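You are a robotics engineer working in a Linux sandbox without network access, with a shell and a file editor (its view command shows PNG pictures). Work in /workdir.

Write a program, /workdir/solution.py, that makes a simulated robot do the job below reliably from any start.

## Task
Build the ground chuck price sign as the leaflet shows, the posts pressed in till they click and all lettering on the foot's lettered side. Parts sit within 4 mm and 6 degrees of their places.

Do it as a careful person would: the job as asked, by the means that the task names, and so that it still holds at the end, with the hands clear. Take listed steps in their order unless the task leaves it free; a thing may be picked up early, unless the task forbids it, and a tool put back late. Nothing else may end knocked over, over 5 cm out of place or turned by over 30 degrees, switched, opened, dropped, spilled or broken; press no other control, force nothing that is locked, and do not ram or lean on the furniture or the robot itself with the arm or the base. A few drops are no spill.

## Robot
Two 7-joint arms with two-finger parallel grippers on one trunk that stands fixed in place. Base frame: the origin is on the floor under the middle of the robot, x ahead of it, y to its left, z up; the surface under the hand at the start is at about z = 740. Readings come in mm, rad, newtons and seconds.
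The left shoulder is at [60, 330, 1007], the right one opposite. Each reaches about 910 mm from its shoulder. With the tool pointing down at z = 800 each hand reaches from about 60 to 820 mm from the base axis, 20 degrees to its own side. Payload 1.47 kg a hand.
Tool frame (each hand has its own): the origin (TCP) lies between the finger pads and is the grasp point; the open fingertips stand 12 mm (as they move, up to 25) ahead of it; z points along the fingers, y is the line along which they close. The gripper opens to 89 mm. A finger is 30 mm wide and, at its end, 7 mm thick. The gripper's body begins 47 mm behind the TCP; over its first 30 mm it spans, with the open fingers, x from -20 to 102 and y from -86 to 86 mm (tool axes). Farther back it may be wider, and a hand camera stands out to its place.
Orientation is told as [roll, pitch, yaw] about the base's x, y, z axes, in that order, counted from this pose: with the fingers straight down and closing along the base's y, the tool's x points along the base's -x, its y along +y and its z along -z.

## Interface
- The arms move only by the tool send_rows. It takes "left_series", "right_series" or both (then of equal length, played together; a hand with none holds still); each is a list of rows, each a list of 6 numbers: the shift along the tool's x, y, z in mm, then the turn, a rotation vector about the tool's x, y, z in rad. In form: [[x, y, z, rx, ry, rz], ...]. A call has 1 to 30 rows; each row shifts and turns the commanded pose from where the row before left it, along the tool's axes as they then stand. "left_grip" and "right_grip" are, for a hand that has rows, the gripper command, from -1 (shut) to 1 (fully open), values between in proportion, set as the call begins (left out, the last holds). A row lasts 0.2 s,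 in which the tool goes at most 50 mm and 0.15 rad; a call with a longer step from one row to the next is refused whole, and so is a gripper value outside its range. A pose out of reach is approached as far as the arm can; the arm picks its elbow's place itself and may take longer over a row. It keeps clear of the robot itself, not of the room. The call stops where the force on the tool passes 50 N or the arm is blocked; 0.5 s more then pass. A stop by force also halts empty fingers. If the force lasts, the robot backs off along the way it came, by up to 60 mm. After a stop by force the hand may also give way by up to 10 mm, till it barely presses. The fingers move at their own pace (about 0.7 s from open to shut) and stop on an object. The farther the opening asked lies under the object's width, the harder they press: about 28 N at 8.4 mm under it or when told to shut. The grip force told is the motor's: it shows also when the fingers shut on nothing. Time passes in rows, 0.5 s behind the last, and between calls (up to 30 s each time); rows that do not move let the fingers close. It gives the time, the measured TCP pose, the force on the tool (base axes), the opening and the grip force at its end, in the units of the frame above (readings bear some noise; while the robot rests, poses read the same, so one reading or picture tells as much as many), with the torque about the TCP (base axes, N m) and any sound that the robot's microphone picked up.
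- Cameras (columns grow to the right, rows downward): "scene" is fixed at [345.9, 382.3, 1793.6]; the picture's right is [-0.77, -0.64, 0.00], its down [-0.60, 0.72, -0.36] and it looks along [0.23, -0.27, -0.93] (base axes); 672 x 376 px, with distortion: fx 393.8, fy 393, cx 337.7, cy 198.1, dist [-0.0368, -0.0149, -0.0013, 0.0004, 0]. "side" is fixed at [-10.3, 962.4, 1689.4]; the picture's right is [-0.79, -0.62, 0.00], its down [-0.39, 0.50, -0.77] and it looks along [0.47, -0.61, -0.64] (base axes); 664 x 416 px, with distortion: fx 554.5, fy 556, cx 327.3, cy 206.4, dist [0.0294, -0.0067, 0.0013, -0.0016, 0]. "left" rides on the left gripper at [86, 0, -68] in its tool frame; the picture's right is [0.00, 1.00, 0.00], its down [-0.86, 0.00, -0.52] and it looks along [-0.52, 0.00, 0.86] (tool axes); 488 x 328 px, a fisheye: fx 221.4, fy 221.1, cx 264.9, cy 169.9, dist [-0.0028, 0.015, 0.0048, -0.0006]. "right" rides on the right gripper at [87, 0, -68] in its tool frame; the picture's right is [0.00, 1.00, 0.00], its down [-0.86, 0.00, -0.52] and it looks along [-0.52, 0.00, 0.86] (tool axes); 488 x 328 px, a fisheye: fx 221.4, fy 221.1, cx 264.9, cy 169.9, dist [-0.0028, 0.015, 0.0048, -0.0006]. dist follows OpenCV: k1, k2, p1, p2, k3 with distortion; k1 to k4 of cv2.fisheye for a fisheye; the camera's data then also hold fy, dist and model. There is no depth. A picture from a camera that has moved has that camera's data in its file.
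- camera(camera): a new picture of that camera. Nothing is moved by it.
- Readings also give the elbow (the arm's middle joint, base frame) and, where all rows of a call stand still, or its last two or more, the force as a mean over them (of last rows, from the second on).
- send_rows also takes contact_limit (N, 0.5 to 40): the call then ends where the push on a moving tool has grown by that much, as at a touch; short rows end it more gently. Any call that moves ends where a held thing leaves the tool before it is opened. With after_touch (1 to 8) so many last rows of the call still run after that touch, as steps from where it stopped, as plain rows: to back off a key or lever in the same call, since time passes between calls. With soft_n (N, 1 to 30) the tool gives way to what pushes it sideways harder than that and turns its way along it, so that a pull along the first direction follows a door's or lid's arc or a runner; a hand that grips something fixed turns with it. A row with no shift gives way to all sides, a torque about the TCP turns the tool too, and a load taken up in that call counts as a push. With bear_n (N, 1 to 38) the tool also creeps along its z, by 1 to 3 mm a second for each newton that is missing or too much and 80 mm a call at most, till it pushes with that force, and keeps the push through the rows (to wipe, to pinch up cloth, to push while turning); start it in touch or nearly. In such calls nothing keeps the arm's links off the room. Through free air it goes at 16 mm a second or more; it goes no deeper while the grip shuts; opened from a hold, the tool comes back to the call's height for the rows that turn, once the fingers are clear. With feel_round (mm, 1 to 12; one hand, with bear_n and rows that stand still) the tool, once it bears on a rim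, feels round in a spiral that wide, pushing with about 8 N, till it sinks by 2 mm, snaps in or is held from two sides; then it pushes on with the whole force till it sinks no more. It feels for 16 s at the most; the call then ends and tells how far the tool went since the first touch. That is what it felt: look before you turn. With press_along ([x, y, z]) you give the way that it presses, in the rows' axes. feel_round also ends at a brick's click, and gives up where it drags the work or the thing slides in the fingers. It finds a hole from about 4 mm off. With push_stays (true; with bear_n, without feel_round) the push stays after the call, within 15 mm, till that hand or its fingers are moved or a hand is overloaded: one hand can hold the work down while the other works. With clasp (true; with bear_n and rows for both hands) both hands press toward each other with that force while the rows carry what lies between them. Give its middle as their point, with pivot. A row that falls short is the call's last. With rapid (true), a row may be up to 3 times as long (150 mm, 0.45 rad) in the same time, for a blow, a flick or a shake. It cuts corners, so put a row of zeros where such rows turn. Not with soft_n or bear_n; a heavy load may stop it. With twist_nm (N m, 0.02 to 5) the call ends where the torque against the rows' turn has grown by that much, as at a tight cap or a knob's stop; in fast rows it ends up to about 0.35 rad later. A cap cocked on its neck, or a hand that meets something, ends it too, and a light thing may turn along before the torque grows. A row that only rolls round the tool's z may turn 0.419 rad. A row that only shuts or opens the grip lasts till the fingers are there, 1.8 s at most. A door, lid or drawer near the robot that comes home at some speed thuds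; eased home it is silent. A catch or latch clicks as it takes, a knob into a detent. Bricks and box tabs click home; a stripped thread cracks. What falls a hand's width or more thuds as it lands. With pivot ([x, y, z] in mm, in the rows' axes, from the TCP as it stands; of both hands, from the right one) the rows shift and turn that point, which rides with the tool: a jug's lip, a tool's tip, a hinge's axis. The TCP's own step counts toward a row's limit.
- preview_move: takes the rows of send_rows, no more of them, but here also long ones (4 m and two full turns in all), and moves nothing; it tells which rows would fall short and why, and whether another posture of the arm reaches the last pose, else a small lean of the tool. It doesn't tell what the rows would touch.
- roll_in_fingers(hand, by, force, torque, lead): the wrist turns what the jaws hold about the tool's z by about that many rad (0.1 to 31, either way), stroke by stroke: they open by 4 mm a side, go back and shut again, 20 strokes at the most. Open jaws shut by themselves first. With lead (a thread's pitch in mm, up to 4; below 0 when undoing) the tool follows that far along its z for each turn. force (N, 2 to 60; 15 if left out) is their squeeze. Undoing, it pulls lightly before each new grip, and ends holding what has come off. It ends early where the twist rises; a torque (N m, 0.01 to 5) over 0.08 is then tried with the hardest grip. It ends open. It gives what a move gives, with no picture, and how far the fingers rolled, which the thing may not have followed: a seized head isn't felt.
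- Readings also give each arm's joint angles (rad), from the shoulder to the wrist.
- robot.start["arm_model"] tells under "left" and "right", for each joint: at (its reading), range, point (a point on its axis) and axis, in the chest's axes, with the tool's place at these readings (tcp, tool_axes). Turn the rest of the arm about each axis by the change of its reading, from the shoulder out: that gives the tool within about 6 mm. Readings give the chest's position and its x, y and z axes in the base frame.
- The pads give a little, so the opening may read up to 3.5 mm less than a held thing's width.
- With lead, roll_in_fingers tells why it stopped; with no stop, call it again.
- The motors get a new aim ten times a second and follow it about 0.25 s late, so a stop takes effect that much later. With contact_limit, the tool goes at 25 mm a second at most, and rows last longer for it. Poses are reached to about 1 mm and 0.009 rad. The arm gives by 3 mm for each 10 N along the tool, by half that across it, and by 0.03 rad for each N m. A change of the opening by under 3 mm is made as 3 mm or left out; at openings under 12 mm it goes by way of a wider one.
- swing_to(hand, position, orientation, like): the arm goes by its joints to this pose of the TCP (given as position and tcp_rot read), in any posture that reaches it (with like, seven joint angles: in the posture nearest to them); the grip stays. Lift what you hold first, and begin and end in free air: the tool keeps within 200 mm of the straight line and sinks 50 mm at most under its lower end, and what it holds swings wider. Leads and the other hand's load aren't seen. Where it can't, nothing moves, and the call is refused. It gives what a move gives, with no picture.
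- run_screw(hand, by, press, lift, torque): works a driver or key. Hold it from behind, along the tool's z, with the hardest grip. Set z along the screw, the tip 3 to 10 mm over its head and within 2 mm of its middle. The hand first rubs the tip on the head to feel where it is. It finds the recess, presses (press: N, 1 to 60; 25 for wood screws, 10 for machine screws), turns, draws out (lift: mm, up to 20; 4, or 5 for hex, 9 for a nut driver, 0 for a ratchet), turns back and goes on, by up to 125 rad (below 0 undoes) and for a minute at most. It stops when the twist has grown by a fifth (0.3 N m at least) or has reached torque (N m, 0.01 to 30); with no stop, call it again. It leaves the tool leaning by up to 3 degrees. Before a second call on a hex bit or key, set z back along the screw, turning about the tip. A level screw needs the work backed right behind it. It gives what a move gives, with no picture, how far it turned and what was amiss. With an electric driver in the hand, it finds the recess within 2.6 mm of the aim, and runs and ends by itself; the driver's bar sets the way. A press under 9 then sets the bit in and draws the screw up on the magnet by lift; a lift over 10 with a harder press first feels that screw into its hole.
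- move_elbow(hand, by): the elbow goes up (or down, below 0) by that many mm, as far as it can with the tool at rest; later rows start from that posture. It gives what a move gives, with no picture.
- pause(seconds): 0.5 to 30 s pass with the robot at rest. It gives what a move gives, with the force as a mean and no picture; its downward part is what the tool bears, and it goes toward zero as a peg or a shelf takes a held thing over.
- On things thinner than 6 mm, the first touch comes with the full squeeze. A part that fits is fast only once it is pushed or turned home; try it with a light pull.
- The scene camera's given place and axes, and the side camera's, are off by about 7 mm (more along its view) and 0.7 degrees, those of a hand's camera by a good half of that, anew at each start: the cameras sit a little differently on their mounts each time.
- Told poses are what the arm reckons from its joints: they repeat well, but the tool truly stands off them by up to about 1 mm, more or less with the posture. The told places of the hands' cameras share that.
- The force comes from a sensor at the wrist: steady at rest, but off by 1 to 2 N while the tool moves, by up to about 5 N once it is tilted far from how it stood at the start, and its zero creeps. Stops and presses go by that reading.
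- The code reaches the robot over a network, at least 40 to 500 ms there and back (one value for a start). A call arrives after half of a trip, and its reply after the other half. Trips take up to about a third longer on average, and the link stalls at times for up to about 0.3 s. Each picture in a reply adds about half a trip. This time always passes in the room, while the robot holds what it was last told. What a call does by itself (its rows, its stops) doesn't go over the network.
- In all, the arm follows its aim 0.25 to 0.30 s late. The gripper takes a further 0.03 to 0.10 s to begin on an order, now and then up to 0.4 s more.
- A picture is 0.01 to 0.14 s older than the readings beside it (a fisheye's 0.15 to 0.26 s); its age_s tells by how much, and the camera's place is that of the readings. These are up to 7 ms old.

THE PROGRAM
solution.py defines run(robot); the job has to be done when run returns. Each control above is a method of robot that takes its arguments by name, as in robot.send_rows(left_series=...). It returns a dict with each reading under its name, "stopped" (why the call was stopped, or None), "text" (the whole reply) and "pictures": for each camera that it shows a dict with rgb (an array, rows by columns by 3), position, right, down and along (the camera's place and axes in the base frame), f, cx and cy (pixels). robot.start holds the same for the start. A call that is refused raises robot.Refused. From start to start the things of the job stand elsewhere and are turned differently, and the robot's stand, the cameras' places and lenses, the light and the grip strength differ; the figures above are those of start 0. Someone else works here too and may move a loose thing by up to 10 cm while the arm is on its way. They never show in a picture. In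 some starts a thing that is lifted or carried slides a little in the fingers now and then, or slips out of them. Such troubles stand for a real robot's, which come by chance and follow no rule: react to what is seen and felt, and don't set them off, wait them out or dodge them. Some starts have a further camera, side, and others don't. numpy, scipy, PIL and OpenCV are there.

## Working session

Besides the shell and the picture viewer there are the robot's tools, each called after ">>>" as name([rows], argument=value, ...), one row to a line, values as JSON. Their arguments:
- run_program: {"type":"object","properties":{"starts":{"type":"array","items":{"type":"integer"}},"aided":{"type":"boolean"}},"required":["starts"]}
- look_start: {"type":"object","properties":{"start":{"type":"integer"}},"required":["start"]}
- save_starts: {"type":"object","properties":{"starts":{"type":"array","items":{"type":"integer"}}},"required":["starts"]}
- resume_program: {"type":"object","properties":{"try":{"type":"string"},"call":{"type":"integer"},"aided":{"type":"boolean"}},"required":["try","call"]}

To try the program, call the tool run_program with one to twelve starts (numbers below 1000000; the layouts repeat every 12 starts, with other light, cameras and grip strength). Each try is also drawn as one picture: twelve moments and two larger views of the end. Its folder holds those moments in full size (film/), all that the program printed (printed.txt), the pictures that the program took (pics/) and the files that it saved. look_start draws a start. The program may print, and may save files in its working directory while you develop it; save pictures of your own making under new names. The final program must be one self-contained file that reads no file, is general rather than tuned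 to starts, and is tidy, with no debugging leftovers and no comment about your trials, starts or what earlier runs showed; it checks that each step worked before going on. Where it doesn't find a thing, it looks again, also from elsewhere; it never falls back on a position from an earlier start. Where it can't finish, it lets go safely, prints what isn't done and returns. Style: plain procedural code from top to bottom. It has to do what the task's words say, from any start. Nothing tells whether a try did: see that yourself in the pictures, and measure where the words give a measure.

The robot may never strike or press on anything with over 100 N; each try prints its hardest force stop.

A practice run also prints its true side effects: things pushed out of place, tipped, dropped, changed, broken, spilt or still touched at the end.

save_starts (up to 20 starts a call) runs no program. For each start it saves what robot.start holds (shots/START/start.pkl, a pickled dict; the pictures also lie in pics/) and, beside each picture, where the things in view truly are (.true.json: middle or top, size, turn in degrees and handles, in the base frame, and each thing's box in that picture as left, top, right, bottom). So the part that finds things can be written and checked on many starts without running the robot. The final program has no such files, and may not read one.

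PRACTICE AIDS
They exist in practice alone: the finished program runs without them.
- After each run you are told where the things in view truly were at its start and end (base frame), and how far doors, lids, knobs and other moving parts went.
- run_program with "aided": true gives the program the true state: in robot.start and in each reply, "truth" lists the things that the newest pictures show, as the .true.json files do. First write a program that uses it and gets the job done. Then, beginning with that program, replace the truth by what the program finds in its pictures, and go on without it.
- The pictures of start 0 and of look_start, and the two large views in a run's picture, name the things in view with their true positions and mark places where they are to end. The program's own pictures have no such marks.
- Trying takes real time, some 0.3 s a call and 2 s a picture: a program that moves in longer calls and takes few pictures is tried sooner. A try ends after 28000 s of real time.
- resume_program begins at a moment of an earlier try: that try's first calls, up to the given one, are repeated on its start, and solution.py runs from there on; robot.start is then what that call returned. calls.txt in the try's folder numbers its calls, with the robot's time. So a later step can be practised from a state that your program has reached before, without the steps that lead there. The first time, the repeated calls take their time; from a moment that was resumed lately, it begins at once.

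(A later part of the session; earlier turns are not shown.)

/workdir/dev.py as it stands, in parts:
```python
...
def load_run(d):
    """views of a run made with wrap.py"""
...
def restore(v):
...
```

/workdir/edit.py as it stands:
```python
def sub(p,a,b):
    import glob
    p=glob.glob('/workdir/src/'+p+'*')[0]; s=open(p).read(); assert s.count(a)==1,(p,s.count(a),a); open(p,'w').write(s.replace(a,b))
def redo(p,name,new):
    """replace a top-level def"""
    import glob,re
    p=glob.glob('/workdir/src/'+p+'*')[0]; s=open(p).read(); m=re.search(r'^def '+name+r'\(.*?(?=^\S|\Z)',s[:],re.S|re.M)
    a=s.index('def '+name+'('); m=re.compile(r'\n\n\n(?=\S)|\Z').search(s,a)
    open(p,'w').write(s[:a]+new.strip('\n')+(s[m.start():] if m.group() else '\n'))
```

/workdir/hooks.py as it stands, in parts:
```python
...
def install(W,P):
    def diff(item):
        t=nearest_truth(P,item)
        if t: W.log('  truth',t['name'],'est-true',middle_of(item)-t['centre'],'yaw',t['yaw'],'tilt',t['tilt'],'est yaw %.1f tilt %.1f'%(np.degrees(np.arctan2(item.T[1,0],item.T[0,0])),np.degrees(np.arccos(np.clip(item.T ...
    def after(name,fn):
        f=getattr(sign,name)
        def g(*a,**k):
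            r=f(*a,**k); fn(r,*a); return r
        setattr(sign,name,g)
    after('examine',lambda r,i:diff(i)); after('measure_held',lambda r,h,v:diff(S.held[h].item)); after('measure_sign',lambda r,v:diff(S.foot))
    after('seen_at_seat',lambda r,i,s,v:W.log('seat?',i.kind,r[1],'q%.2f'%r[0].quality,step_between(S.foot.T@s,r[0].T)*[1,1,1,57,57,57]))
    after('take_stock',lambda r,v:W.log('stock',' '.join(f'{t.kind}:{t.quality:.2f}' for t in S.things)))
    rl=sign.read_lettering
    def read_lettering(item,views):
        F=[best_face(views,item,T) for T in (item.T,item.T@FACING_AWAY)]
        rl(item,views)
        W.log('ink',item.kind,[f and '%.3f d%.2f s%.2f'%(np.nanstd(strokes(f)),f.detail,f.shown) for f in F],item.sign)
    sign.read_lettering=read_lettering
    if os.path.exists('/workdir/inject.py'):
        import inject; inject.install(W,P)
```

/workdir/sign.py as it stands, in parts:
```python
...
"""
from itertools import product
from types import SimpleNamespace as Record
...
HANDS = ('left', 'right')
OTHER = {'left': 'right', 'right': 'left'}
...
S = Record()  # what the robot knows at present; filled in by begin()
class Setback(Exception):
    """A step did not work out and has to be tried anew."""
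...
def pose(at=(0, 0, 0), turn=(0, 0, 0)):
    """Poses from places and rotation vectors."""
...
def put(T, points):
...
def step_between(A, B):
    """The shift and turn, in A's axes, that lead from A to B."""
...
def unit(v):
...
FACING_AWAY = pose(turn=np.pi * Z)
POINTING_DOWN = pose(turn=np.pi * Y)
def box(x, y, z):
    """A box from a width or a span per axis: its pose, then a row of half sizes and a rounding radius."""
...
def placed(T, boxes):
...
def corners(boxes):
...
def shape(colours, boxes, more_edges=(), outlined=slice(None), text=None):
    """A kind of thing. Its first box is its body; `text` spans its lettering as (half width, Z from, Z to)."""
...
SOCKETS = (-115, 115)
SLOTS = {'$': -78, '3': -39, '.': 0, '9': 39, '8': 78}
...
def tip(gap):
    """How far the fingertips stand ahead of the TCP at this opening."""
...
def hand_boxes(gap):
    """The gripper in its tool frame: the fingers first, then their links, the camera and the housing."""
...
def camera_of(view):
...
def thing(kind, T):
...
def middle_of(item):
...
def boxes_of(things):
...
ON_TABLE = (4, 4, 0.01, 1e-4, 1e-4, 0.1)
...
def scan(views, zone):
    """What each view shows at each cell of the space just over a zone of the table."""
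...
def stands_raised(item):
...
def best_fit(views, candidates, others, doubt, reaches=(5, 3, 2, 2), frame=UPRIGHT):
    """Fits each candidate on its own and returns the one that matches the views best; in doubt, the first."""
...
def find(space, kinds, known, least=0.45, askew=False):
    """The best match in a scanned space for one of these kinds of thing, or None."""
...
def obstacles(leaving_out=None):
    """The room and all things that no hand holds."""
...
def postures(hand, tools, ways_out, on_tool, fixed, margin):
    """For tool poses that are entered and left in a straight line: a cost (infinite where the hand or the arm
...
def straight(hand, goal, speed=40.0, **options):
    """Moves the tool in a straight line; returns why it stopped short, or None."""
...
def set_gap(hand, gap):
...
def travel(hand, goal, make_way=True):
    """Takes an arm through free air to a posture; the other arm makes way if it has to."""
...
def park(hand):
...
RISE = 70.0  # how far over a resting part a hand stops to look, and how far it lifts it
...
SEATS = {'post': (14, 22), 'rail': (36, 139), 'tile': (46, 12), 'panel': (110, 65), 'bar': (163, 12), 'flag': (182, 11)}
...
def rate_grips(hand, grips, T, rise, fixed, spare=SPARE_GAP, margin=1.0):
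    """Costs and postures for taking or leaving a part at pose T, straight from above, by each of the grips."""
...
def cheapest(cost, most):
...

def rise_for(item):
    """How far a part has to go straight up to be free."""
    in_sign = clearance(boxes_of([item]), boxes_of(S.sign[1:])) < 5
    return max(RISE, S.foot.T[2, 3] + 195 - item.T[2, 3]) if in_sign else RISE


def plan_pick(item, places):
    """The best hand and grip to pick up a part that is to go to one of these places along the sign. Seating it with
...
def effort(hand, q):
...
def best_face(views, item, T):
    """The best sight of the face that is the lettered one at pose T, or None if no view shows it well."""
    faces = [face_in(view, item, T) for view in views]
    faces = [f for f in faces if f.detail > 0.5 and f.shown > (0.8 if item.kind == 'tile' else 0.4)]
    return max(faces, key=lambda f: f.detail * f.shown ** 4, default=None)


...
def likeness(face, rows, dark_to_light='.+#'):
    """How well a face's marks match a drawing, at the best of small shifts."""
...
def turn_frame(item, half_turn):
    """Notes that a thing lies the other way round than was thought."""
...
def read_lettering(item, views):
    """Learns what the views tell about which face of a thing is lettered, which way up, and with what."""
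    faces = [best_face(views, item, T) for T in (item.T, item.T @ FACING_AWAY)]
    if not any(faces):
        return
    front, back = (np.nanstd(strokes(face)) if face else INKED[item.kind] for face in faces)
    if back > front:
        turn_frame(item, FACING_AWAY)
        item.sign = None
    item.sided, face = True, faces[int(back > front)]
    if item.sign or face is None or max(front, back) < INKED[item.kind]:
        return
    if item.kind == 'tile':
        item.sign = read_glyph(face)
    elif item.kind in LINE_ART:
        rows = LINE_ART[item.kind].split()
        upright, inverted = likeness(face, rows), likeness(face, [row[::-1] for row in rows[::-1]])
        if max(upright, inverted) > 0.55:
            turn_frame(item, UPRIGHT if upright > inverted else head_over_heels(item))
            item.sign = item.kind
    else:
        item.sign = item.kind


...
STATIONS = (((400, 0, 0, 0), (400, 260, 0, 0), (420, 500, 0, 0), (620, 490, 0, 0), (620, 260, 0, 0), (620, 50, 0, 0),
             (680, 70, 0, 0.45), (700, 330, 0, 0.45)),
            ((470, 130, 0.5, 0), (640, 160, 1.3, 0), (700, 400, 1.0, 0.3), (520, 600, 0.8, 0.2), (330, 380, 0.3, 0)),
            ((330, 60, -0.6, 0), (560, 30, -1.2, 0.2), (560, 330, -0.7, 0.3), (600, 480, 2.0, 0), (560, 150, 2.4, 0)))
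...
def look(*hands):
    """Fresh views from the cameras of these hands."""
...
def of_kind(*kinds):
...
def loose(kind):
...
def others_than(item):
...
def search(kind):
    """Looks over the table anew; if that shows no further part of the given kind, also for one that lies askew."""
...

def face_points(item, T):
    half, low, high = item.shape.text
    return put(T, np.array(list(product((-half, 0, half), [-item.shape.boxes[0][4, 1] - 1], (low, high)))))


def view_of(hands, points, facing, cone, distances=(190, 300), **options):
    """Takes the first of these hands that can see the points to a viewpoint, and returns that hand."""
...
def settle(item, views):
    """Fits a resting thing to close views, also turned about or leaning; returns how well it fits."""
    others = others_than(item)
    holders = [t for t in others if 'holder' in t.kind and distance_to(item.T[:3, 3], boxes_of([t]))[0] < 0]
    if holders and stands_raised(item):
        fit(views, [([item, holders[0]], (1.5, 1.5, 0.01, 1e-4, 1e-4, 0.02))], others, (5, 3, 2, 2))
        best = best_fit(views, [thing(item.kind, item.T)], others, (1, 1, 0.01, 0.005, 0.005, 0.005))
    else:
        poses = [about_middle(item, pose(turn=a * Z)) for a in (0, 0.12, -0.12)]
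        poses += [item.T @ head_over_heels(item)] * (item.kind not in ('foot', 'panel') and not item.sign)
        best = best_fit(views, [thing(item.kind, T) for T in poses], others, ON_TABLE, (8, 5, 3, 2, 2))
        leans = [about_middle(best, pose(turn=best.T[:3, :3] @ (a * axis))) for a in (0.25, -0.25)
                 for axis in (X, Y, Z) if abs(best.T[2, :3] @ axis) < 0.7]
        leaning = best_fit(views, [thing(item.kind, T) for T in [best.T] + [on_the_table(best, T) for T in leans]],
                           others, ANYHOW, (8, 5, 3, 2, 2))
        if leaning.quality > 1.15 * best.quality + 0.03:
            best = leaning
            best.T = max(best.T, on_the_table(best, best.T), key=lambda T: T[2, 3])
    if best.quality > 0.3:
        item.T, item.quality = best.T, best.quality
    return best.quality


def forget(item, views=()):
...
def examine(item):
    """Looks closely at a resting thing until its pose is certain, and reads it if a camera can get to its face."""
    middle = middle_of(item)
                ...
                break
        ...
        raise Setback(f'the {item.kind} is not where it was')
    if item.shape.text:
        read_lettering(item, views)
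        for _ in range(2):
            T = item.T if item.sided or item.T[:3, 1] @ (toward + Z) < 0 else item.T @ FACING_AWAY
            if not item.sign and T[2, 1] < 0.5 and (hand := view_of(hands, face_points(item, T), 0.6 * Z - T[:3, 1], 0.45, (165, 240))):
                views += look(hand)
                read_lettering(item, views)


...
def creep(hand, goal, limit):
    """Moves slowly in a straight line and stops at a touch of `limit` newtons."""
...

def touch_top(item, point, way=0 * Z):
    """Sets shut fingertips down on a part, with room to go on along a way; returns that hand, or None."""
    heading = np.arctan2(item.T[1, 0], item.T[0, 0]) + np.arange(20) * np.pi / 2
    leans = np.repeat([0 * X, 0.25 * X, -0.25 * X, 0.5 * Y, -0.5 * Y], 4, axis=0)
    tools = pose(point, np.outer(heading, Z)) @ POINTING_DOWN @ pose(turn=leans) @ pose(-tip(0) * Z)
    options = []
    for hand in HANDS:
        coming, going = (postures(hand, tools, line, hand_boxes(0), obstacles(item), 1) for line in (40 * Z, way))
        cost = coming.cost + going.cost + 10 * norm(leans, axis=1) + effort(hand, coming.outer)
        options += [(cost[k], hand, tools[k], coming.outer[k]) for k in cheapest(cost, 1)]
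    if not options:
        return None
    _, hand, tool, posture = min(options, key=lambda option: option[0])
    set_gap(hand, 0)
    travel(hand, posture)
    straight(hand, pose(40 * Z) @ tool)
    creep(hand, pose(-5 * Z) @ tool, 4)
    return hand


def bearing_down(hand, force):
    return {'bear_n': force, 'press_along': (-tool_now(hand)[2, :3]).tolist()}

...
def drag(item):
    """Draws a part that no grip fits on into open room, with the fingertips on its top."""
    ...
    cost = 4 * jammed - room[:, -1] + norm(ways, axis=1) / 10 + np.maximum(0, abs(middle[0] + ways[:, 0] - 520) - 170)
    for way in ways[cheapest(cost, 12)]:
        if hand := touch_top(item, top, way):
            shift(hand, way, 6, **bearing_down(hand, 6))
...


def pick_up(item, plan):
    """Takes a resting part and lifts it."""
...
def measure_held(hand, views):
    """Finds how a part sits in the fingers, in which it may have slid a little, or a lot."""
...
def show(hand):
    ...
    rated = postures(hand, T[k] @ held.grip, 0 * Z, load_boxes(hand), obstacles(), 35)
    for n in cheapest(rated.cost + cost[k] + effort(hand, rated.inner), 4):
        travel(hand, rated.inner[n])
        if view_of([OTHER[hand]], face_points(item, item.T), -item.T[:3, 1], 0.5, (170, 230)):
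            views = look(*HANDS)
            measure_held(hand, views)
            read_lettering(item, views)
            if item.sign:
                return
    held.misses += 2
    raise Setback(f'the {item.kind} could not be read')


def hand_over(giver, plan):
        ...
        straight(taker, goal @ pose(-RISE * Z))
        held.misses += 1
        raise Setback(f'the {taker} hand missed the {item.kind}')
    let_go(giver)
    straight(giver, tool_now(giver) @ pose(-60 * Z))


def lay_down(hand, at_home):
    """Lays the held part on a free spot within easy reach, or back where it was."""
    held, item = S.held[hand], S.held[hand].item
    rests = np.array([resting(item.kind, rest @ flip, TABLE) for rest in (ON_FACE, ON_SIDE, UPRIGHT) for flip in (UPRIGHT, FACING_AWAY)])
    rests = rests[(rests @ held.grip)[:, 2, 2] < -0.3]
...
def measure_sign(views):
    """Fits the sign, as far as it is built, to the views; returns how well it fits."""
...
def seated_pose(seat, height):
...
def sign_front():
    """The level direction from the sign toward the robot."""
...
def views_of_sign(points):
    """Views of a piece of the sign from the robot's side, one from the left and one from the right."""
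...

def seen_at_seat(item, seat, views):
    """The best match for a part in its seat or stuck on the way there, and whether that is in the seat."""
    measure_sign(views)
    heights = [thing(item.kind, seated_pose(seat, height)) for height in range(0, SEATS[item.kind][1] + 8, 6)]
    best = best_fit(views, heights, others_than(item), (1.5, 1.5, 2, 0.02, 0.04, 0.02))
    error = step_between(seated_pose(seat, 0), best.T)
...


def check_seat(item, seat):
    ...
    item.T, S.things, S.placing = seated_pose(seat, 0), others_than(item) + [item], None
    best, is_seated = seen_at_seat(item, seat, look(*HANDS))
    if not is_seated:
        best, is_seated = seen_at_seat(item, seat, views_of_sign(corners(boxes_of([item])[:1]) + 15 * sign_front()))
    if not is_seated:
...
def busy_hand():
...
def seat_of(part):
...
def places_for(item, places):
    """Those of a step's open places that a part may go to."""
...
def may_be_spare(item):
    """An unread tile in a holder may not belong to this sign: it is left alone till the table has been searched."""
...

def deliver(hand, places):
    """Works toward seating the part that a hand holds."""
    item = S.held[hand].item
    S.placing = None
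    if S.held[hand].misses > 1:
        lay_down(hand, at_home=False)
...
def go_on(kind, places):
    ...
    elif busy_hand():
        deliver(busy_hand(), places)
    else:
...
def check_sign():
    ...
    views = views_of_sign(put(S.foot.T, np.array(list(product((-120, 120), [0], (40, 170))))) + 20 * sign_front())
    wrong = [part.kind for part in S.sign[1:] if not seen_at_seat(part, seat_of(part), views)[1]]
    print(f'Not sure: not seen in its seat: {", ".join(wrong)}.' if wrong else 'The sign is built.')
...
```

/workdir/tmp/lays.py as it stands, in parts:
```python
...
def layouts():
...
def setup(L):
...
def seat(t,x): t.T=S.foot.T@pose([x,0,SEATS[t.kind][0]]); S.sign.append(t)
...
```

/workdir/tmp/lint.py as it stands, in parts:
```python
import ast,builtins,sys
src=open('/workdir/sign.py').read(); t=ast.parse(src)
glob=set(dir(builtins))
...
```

```bash
cd /workdir && cat > tmp/e5.py <<'E'
import sys; sys.path.insert(0,'/workdir')
from edit import *
sub('g_','''        upright, inverted = likeness(face, rows), likeness(face, [row[::-1] for row in rows[::-1]])
''','''        upright = likeness(face, rows)
        inverted = likeness(face, [row[::-1] for row in rows[::-1]]) if item.kind != 'flag' else 0
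''')
sub('g_',"(0.8 if item.kind == 'tile' else 0.4)","(0.8 if item.kind == 'tile' else 0.33)")
sub('g_','''        best = best_fit(views, [thing(item.kind, T) for T in poses], others, ON_TABLE, (8, 5, 3, 2, 2))
''','''        around = middle_of(item)[:2] + np.array([[-1], [1]]) * (item.shape.size.max() / 2 + 110)
        poses += [rival.T for rival in [find(scan(views, around), [item.kind], others)] if rival]
        best = best_fit(views, [thing(item.kind, T) for T in poses], others, ON_TABLE, (8, 5, 3, 2, 2))
''')
sub('g_','''    if best.quality > 0.3:
        item.T, item.quality = best.T, best.quality
''','''    if best.quality > 0.3:
        if norm(step_between(item.T, best.T)[3:]) > 0.5:
            item.sign, item.sided = None, False
        item.T, item.quality = best.T, best.quality
''')
sub('g_','"""Fits a resting thing to close views, also turned about or leaning; returns how well it fits."""','"""Fits a resting thing to close views, also moved, turned about or leaning; returns how well it fits."""')
sub('g_','''    if item.shape.text:
        read_lettering(item, views)
        for _ in range(2):
            T = item.T if item.sided or item.T[:3, 1] @ (toward + Z) < 0 else item.T @ FACING_AWAY
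            if not item.sign and T[2, 1] < 0.5 and (hand := view_of(hands, face_points(item, T), 0.6 * Z - T[:3, 1], 0.45, (165, 240))):
                views += look(hand)
                read_lettering(item, views)''','''    if norm(middle_of(item) - middle) > 30:
        S.views = []
        raise Setback(f'the {item.kind} has moved')
    if item.shape.text:
        if not item.sided and item.T[:3, 1] @ (toward + Z) > 0:
            turn_frame(item, FACING_AWAY)
        read_lettering(item, views)
        for _ in range(2):
            if item.sign or item.T[2, 1] > 0.5:
                break
            hand = view_of(hands, face_points(item), 0.6 * Z - item.T[:3, 1], 0.45, (165, 240))
            read_lettering(item, look(hand) if hand else [])''')
redo('g_','face_points','''
def face_points(item):
    half, low, high = item.shape.text
    return put(item.T, np.array(list(product((-half, 0, half), [-item.shape.boxes[0][4, 1] - 1], (low, high)))))
''')
sub('h_','''    for n in cheapest(rated.cost + cost[k] + effort(hand, rated.inner), 4):
        travel(hand, rated.inner[n])
        if view_of([OTHER[hand]], face_points(item, item.T), -item.T[:3, 1], 0.5, (170, 230)):
            views = look(*HANDS)
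            measure_held(hand, views)
            read_lettering(item, views)
            if item.sign:
                return
    held.misses += 2
    raise Setback(f'the {item.kind} could not be read')''','''    held.misses += 1
    for n in cheapest(rated.cost + cost[k] + effort(hand, rated.inner), 12)[held.misses - 1::3]:
        travel(hand, rated.inner[n])
        if view_of([OTHER[hand]], face_points(item), -item.T[:3, 1], 0.5, (170, 230)):
            break
    views = look(*HANDS)
    measure_held(hand, views)
    read_lettering(item, views)
    if item.sign:
        held.misses = 0''')
redo('h_','touch_top','''
def touch_top(item, point, way=0 * Z):
    """Sets shut fingertips down on a part, with room to go on along a way; returns that hand, or None."""
    headings = np.arctan2(item.T[1, 0], item.T[0, 0]) + np.arange(8) * np.pi / 4
    options = []
    for hand in HANDS:
        outward = unit((point - S.arm[hand].points[1]) * [1, 1, 0])
        leans = np.repeat([0 * Z] + [angle * pose(turn=aside * Z)[:3, :3] @ np.cross(outward, Z)
                                     for angle, aside in product((0.2, 0.35, 0.5, 0.65), (0, -0.8, 0.8, np.pi))], 8, axis=0)
        tools = pose(point, leans) @ pose(turn=np.outer(np.resize(headings, len(leans)), Z)) @ POINTING_DOWN @ pose(-tip(0) * Z)
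        coming, going = (postures(hand, tools, line, hand_boxes(0), obstacles(item), 1) for line in (40 * Z, way))
        cost = coming.cost + going.cost + 12 * norm(leans, axis=1) + effort(hand, coming.outer)
        options += [(cost[k], hand, tools[k], coming.outer[k]) for k in cheapest(cost, 1)]
    if not options:
        return None
    _, hand, tool, posture = min(options, key=lambda option: option[0])
    set_gap(hand, 0)
    travel(hand, posture)
    straight(hand, pose(40 * Z) @ tool)
    creep(hand, pose(-5 * Z) @ tool, 4)
    return hand
''')
sub('h_','''    for way in ways[cheapest(cost, 12)]:
''','''    ways = ways[cheapest(cost, 24)]
    helpful = (way for way in ways if can_pick(item, pose(way) @ item.T, obstacles(item)))
    for way in chain(helpful, ways):
''')
sub('a_',"from itertools import product","from itertools import chain, product")
sub('f_','def rise_for(item):','''def can_pick(item, T, fixed):
    return any(np.isfinite(rate_grips(hand, S.grips[item.kind], T, RISE, fixed, 10).cost).any() for hand in HANDS)


def rise_for(item):''')
sub('h_','''def seen_at_seat(item, seat, views):
    """The best match for a part in its seat or stuck on the way there, and whether that is in the seat."""
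    measure_sign(views)
    heights = [thing(item.kind, seated_pose(seat, height)) for height in range(0, SEATS[item.kind][1] + 8, 6)]
    best = best_fit(views, heights, others_than(item), (1.5, 1.5, 2, 0.02, 0.04, 0.02))''','''def seen_at_seat(item, seat, views, heights):
    """The best match for a part at one of these heights over its seat, and whether that is in the seat."""
    measure_sign(views)
    best = best_fit(views, [thing(item.kind, seated_pose(seat, height)) for height in heights], others_than(item),
                    (1.5, 1.5, 2, 0.02, 0.04, 0.02))''')
sub('h_',"    best, is_seated = seen_at_seat(item, seat, look(*HANDS))","    on_the_way = range(0, SEATS[item.kind][1] + 8, 6)\n    best, is_seated = seen_at_seat(item, seat, look(*HANDS), on_the_way)")
sub('h_',"        best, is_seated = seen_at_seat(item, seat, views_of_sign(corners(boxes_of([item])[:1]) + 15 * sign_front()))","        views = views_of_sign(corners(boxes_of([item])[:1]) + 15 * sign_front())\n        best, is_seated = seen_at_seat(item, seat, views, on_the_way)")
sub('i_',"seat_of(part), views)[1]","seat_of(part), views, [0])[1]")
redo('i_','fetch','''
def soon_out_of_reach():
    """A part on the table that no hand could get at once the sign stands in the way, or None."""
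    sign = placed(S.foot.T, box(270, 40, (0, 200))[None])
    parts = [t for t in loose('tile') + loose('rail') + loose('bar') if not stands_raised(t) and len(t.tried) < 3]
    return next((t for t in parts if not can_pick(t, t.T, np.concatenate([obstacles(t), sign]))), None)


def take(item, places):
    """Examines a part, and picks it up if it may go to one of these places."""
    item.tried.append((None, None))
    examine(item)
    if not places_for(item, places) or may_be_spare(item) and S.tours < len(STATIONS):
        return
    if plan := plan_pick(item, places_for(item, places)):
        item.tried[-1] = plan.hand, plan.index
        pick_up(item, plan)
    elif stands_raised(item):
        raise Setback(f'no hand can reach the {item.kind}')
    else:
        drag(item)


def fetch(kind, places):
    """Works toward having a part for one of these places in a hand."""
    for hand in HANDS:
        park(hand)
    candidates = [t for t in loose(kind) if places_for(t, places) and not (may_be_spare(t) and len(t.tried) >= S.tours)]
    if len(S.sign) == 1 and (item := soon_out_of_reach()):
        take(item, list(SLOTS.values()) if item.kind == 'tile' else [0])
    elif candidates:
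        take(min(candidates, key=lambda t: (may_be_spare(t), len(t.tried) // 2, norm(middle_of(t)[:2]))), places)
    else:
        search(kind)
''')
sub('i_',"def deliver(hand, places):\n    \"\"\"Works toward seating the part that a hand holds.\"\"\"","def deliver(hand, kind, places):\n    \"\"\"Works toward seating the part that a hand holds; one whose turn has not come is laid within easy reach.\"\"\"")
sub('i_',"    if S.held[hand].misses > 1:","    if item.kind != kind or S.held[hand].misses > 1:")
sub('i_',"deliver(busy_hand(), places)","deliver(busy_hand(), kind, places)")
E
python tmp/e5.py; sed -i "s/lambda r,i,s,v:W.log('seat?'/lambda r,i,s,v,h:W.log('seat?'/" hooks.py; cat > tmp/p4.py <<'E'
import sys; sys.path.insert(0,'/workdir/tmp')
from lays import *
import time
LL=layouts(); V=load_run('014_start2'); restore(V[20]); S.now=dict(S.now)
for n in range(12):
    setup(LL[n]); t0=time.time(); o=[]
    while t:=soon_out_of_reach(): o.append(t.name); t.tried=[0]*3
    print(n,o,'%.0fs'%(time.time()-t0),end='; ')
# settle on the mis-modelled rail
vs=[v for v in V if any(k=='rail' and abs(T[2,2])<.5 and T[0,3]>600 for k,T,*_ in v.s['things']) and not v.s['held'] and v.n>=16 and norm(camera_of(v)[:3,3]-[676,472,751])<320][:2]
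restore(vs[0]); r=of_kind('rail')[0]; print([v.n for v in vs],r.T[2,:3]); t0=time.time(); print(settle(r,vs),r.T[2,:3],middle_of(r),time.time()-t0)
# drag planning for layout 3
setup(LL[3]); [seat(t,x) for t,x in zip(of_kind('post'),SOCKETS)]; t=[t for t in S.things if 'point' in t.name][0]
for f in ('set_gap','travel','straight','creep','shift','lift_off'): setattr(sign,f,lambda *a,**k:None)
t0=time.time()
try: a=middle_of(t); drag(t); print(middle_of(t)-a,plan_pick(t,[0]))
except Setback as e: print(e)
print(time.time()-t0)
E
./py tmp/p4.py; python tmp/lint.py
```

```text
0 ['figure nine tile'] 2s; 1 ['figure three tile', 'figure eight tile'] 2s; 2 [] 2s; 3 ['point tile'] 2s; 4 ['figure nine tile'] 2s; 5 ['dollar tile'] 3s; 6 [] 2s; 7 [] 2s; 8 ['point tile'] 2s; 9 ['dollar tile', 'figure three tile'] 4s; 10 [] 2s; 11 ['figure nine tile'] 2s; [36, 37] [-0.  1.  0.]
0.7403019928001573 [ 0. -0. -1.] [676.04 471.18 751.  ] 0.8854408264160156
[-22.5  -38.97   0.  ] None
7.573213338851929
unused []
S unset set() lines 1984 longest 139
```

```bash
cd /workdir && ls && wc -l src/*.py && cat build.py wrap.py hooks.py
```

```text
__pycache__
build.py
dev.py
edit.py
hooks.py
lg
lgs
lib0.py
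pics
py
runs
shots
sign.py
solution.py
src
start0
tmp
vis0.py
wrap.py
  132 src/a_geometry.py
  112 src/b_shapes.py
  193 src/c_camera.py
  234 src/d_finding.py
  279 src/e_arms.py
  207 src/f_planning.py
  351 src/g_looking.py
  320 src/h_handling.py
  156 src/i_job.py
 1984 total
import glob
open('/workdir/sign.py','w').write(''.join(open(f).read() for f in sorted(glob.glob('/workdir/src/*.py'))))
"""dev wrapper: logs calls, keeps views and truth"""
import sys, time, pickle, traceback, functools, warnings
warnings.simplefilter('ignore')
sys.path.insert(0,'/workdir')
import numpy as np, sign
from sign import S, HANDS
np.set_printoptions(suppress=True,linewidth=200,precision=1)
LOG=None; SHOTS=[]; depth=[0]; N=[0]; TRUTH={}
def log(*a): print(' '*depth[0]+' '.join(str(x) for x in a),file=LOG,flush=True)
def brief(x):
    if isinstance(x,sign.Record) and hasattr(x,'kind'): return f'<{x.kind} {x.sign or ""} {sign.middle_of(x)} q{x.quality:.2f}>'
    if isinstance(x,(str,int,bool)) or x is None: return str(x)
    if isinstance(x,(float,np.floating)): return f'{x:.2f}'
    if isinstance(x,sign.Record): return '{'+' '.join(f'{k}={brief(v)}' for k,v in vars(x).items() if k in('cost','hand','width','spare'))+'}'
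    return '.'
def trace(name):
    f=getattr(sign,name)
    @functools.wraps(f)
    def g(*a,**k):
        log('>',name,*map(brief,a)); depth[0]+=1; t0=time.process_time()
        try: r=f(*a,**k)
        except sign.Setback as e: depth[0]-=1; log('<',name,'SETBACK',e); raise
        depth[0]-=1; log('<',name,brief(r),*[brief(x) for x in a[:1] if isinstance(x,sign.Record)],f'cpu{time.process_time()-t0:.1f}'); return r
    setattr(sign,name,g)
class Proxy:
    def __init__(s,robot): s.r=robot; s.start=robot.start; s.Refused=robot.Refused
    def __getattr__(s,name):
        def call(**k):
            N[0]+=1
            try: r=getattr(s.r,name)(**k)
            except s.r.Refused as e: log('#',N[0],name,'REFUSED',e); raise
            for t in r.get('truth') or []: TRUTH[t['name'],sum(1 for u in r['truth'][:r['truth'].index(t)] if u['name']==t['name'])]=t
            if name=='camera': s.last=r; return r
            if name!='pause':
                h=k.get('hand') or ('left' if 'left_series' in k else 'right'); extra=''
                if name=='swing_to': extra='dq%.2f'%abs(np.array(r[h+'_joint angles'])-k['like']).max()
                else: extra=f"n{len(k[h+'_series'])} "+' '.join(f'{a}={b}' for a,b in k.items() if a in('contact_limit','bear_n','soft_n'))
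                log('#',N[0],name[:5],h[0],np.array(r[h+'_position']),'F',np.array(r[h+'_contact_force']),'gap',r[h+'_finger_gap'],extra,r['stopped'] or '',*[l for l in r['text'].split('\n') if 'heard' in l])
            return r
        return call
def run(robot,entry=None):
    global LOG
    LOG=open('log.txt','w'); P=Proxy(robot); t0=time.time()
    mk=sign.make_view
    def make_view(hand,picture,tool,boxes):
        v=mk(hand,picture,tool,boxes); v.n=len(SHOTS)
        SHOTS.append(dict(hand=hand,picture={k:x for k,x in picture.items()},tool=tool,robot=boxes,call=N[0],truth=P.last.get('truth'),mount=dict(S.mount),colour=dict(S.table_colour),
            now={k:x for k,x in S.now.items() if k not in('pictures','truth')},things=[(t.kind,t.T.copy(),t.sign,t.sided,any(t is p for p in S.sign),t.quality) for t in S.things],
            held={h:(x.item.kind,x.grip.copy(),x.width) for h,x in S.held.items() if x}))
        log('@ view',v.n,hand,'call',N[0]); return v
    sign.make_view=make_view
    for n in 'first_look take_stock examine settle pick_up plan_pick measure_held measure_sign show hand_over plan_handover lay_down put_in watch check_seat press_home get_clear search drag check_sign'.split():
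        if hasattr(sign,n): trace(n)
    import hooks; hooks.install(sys.modules[__name__],P)
    try: (entry or sign.run)(P)
    except BaseException: print("CRASH",traceback.format_exc()[-160:]); log(traceback.format_exc())
    finally:
        pickle.dump(SHOTS,open('views.pkl','wb')); pickle.dump({k:v for k,v in robot.start.items() if k!='pictures'},open('start.pkl','wb'))
        print(f'calls {N[0]} pics {len(SHOTS)} real {time.time()-t0:.0f} cpu {time.process_time():.0f} built',len(S.sign))
import numpy as np, sign, os, pickle
from sign import *
def nearest_truth(P,item):
    import dev
    T=[t for t in (P.last.get('truth') or []) if dev.kind_of(t['name'])==item.kind]
    return min(T,key=lambda t:norm(np.array(t['centre'])-middle_of(item)),default=None)
def install(W,P):
    def diff(item):
        t=nearest_truth(P,item)
        if t: W.log('  truth',t['name'],'est-true',middle_of(item)-t['centre'],'yaw',t['yaw'],'tilt',t['tilt'],'est yaw %.1f tilt %.1f'%(np.degrees(np.arctan2(item.T[1,0],item.T[0,0])),np.degrees(np.arccos(np.clip(item.T[2,2],-1,1)))))
    def after(name,fn):
        f=getattr(sign,name)
        def g(*a,**k):
            r=f(*a,**k); fn(r,*a); return r
        setattr(sign,name,g)
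    after('examine',lambda r,i:diff(i)); after('measure_held',lambda r,h,v:diff(S.held[h].item)); after('measure_sign',lambda r,v:diff(S.foot))
    after('seen_at_seat',lambda r,i,s,v,h:W.log('seat?',i.kind,r[1],'q%.2f'%r[0].quality,step_between(S.foot.T@s,r[0].T)*[1,1,1,57,57,57]))
    after('take_stock',lambda r,v:W.log('stock',' '.join(f'{t.kind}:{t.quality:.2f}' for t in S.things)))
    rl=sign.read_lettering
    def read_lettering(item,views):
        F=[best_face(views,item,T) for T in (item.T,item.T@FACING_AWAY)]
        rl(item,views)
        W.log('ink',item.kind,[f and '%.3f d%.2f s%.2f'%(np.nanstd(strokes(f)),f.detail,f.shown) for f in F],item.sign)
    sign.read_lettering=read_lettering
    if os.path.exists('/workdir/inject.py'):
        import inject; inject.install(W,P)
```

```bash
cd /workdir && cat src/i_*.py
```

```text
# ---------------------------------------------------------------- the job

# The leaflet's steps: a kind of part, and its places along the sign.
STEPS = (('post', SOCKETS), ('rail', [0]), ('tile', SLOTS.values()), ('panel', [0]), ('bar', [0]), ('flag', [0]))


def begin(robot):
    S.robot, S.now, S.clicks, S.unpressed, S.placing = robot, robot.start, 0, None, None
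    S.arm = {hand: arm_model(robot.start, hand) for hand in HANDS}
    S.held, S.mount, S.table_colour = dict.fromkeys(HANDS), {}, {}
    S.foot, S.things, S.sign, S.views, S.tours, S.missing = None, [], [], [], 0, None
    S.grips = {kind: list_grips(kind) for kind in GRIP_BLOCKS}
    S.parked = {hand: inverse(hand, (pose([300, side * 560, 1040], side * np.pi / 2 * Z) @ POINTING_DOWN)[None])[0][0]
                for hand, side in zip(HANDS, (1, -1))}


def busy_hand():
    return next((hand for hand in HANDS if S.held[hand]), None)


def seat_of(part):
    return inv(S.foot.T) @ part.T


def open_places(kind, places):
    return [x for x in places if all(abs(seat_of(part)[0, 3] - x) > 5 for part in S.sign if part.kind == kind)]


def places_for(item, places):
    """Those of a step's open places that a part may go to."""
    if item.kind != 'tile':
        return places[:1]
    return [x for x in places if not item.sign or SLOTS.get(item.sign) == x]


def may_be_spare(item):
    """An unread tile in a holder may not belong to this sign: it is left alone till the table has been searched."""
    return item.kind == 'tile' and not item.sign and stands_raised(item)


def soon_out_of_reach():
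    """A part on the table that no hand could get at once the sign stands in the way, or None."""
    sign = placed(S.foot.T, box(270, 40, (0, 200))[None])
    parts = [t for t in loose('tile') + loose('rail') + loose('bar') if not stands_raised(t) and len(t.tried) < 3]
    return next((t for t in parts if not can_pick(t, t.T, np.concatenate([obstacles(t), sign]))), None)


def take(item, places):
    """Examines a part, and picks it up if it may go to one of these places."""
    item.tried.append((None, None))
    examine(item)
    if not places_for(item, places) or may_be_spare(item) and S.tours < len(STATIONS):
        return
    if plan := plan_pick(item, places_for(item, places)):
        item.tried[-1] = plan.hand, plan.index
        pick_up(item, plan)
    elif stands_raised(item):
        raise Setback(f'no hand can reach the {item.kind}')
    else:
        drag(item)


def fetch(kind, places):
    """Works toward having a part for one of these places in a hand."""
    for hand in HANDS:
        park(hand)
    candidates = [t for t in loose(kind) if places_for(t, places) and not (may_be_spare(t) and len(t.tried) >= S.tours)]
    if len(S.sign) == 1 and (item := soon_out_of_reach()):
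        take(item, list(SLOTS.values()) if item.kind == 'tile' else [0])
    elif candidates:
        take(min(candidates, key=lambda t: (may_be_spare(t), len(t.tried) // 2, norm(middle_of(t)[:2]))), places)
    else:
        search(kind)


def deliver(hand, kind, places):
    """Works toward seating the part that a hand holds; one whose turn has not come is laid within easy reach."""
    item = S.held[hand].item
    S.placing = None
    if item.kind != kind or S.held[hand].misses > 1:
        lay_down(hand, at_home=False)
    elif item.shape.text and not item.sign:
        show(hand)
    elif not places_for(item, places):
        lay_down(hand, at_home=True)
    elif plan := plan_seating(hand, places_for(item, places)[0]):
        put_in(hand, plan)
    elif plan := plan_handover(hand, places_for(item, places)[0]):
        hand_over(hand, plan)
    else:
        lay_down(hand, at_home=False)


def go_on(kind, places):
    """Makes the next move toward filling these places with parts of this kind."""
    if not S.foot:
        first_look()
    elif S.placing and not busy_hand():
        check_seat(S.placing.item, S.placing.seat)
    elif S.missing:
        search(S.missing)
    elif not S.foot.sided:
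        examine(S.foot)
    elif S.unpressed:
        press_home(S.unpressed)
    elif busy_hand():
        deliver(busy_hand(), kind, places)
    else:
        fetch(kind, places)


def attempt(move, *arguments):
    """Makes a move and tells whether it went through; if not, the hands draw back."""
    try:
        move(*arguments)
        return True
    except (Setback, S.robot.Refused) as setback:
        print(f'Setback: {setback}.')
    for hand in HANDS if move is not get_clear else ():
        attempt(get_clear, hand)
    return False


def do_step(kind, places):
    """Carries out one step of the leaflet; gives up after too many moves without a part going in."""
    moves, built = 0, len(S.sign)
    while open_places(kind, places) or S.unpressed:
        moves, built = moves + 1 if len(S.sign) == built else 0, len(S.sign)
        if moves > 36:
            return False
        attempt(go_on, kind, open_places(kind, places))
    return True


def check_sign():
    """Looks at the finished sign and tells which parts do not show as they should."""
    views = views_of_sign(put(S.foot.T, np.array(list(product((-120, 120), [0], (40, 170))))) + 20 * sign_front())
    wrong = [part.kind for part in S.sign[1:] if not seen_at_seat(part, seat_of(part), views, [0])[1]]
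    print(f'Not sure: not seen in its seat: {", ".join(wrong)}.' if wrong else 'The sign is built.')


def run(robot):
    begin(robot)
    for number, (kind, places) in enumerate(STEPS):
        if not do_step(kind, places):
            print('Not done:', ', '.join(kind for kind, _ in STEPS[number:]))
            break
    else:
        attempt(check_sign)
    for _ in range(3):
        if busy_hand():
            attempt(lay_down, busy_hand(), False)
    for hand in HANDS:
        attempt(park, hand)
```

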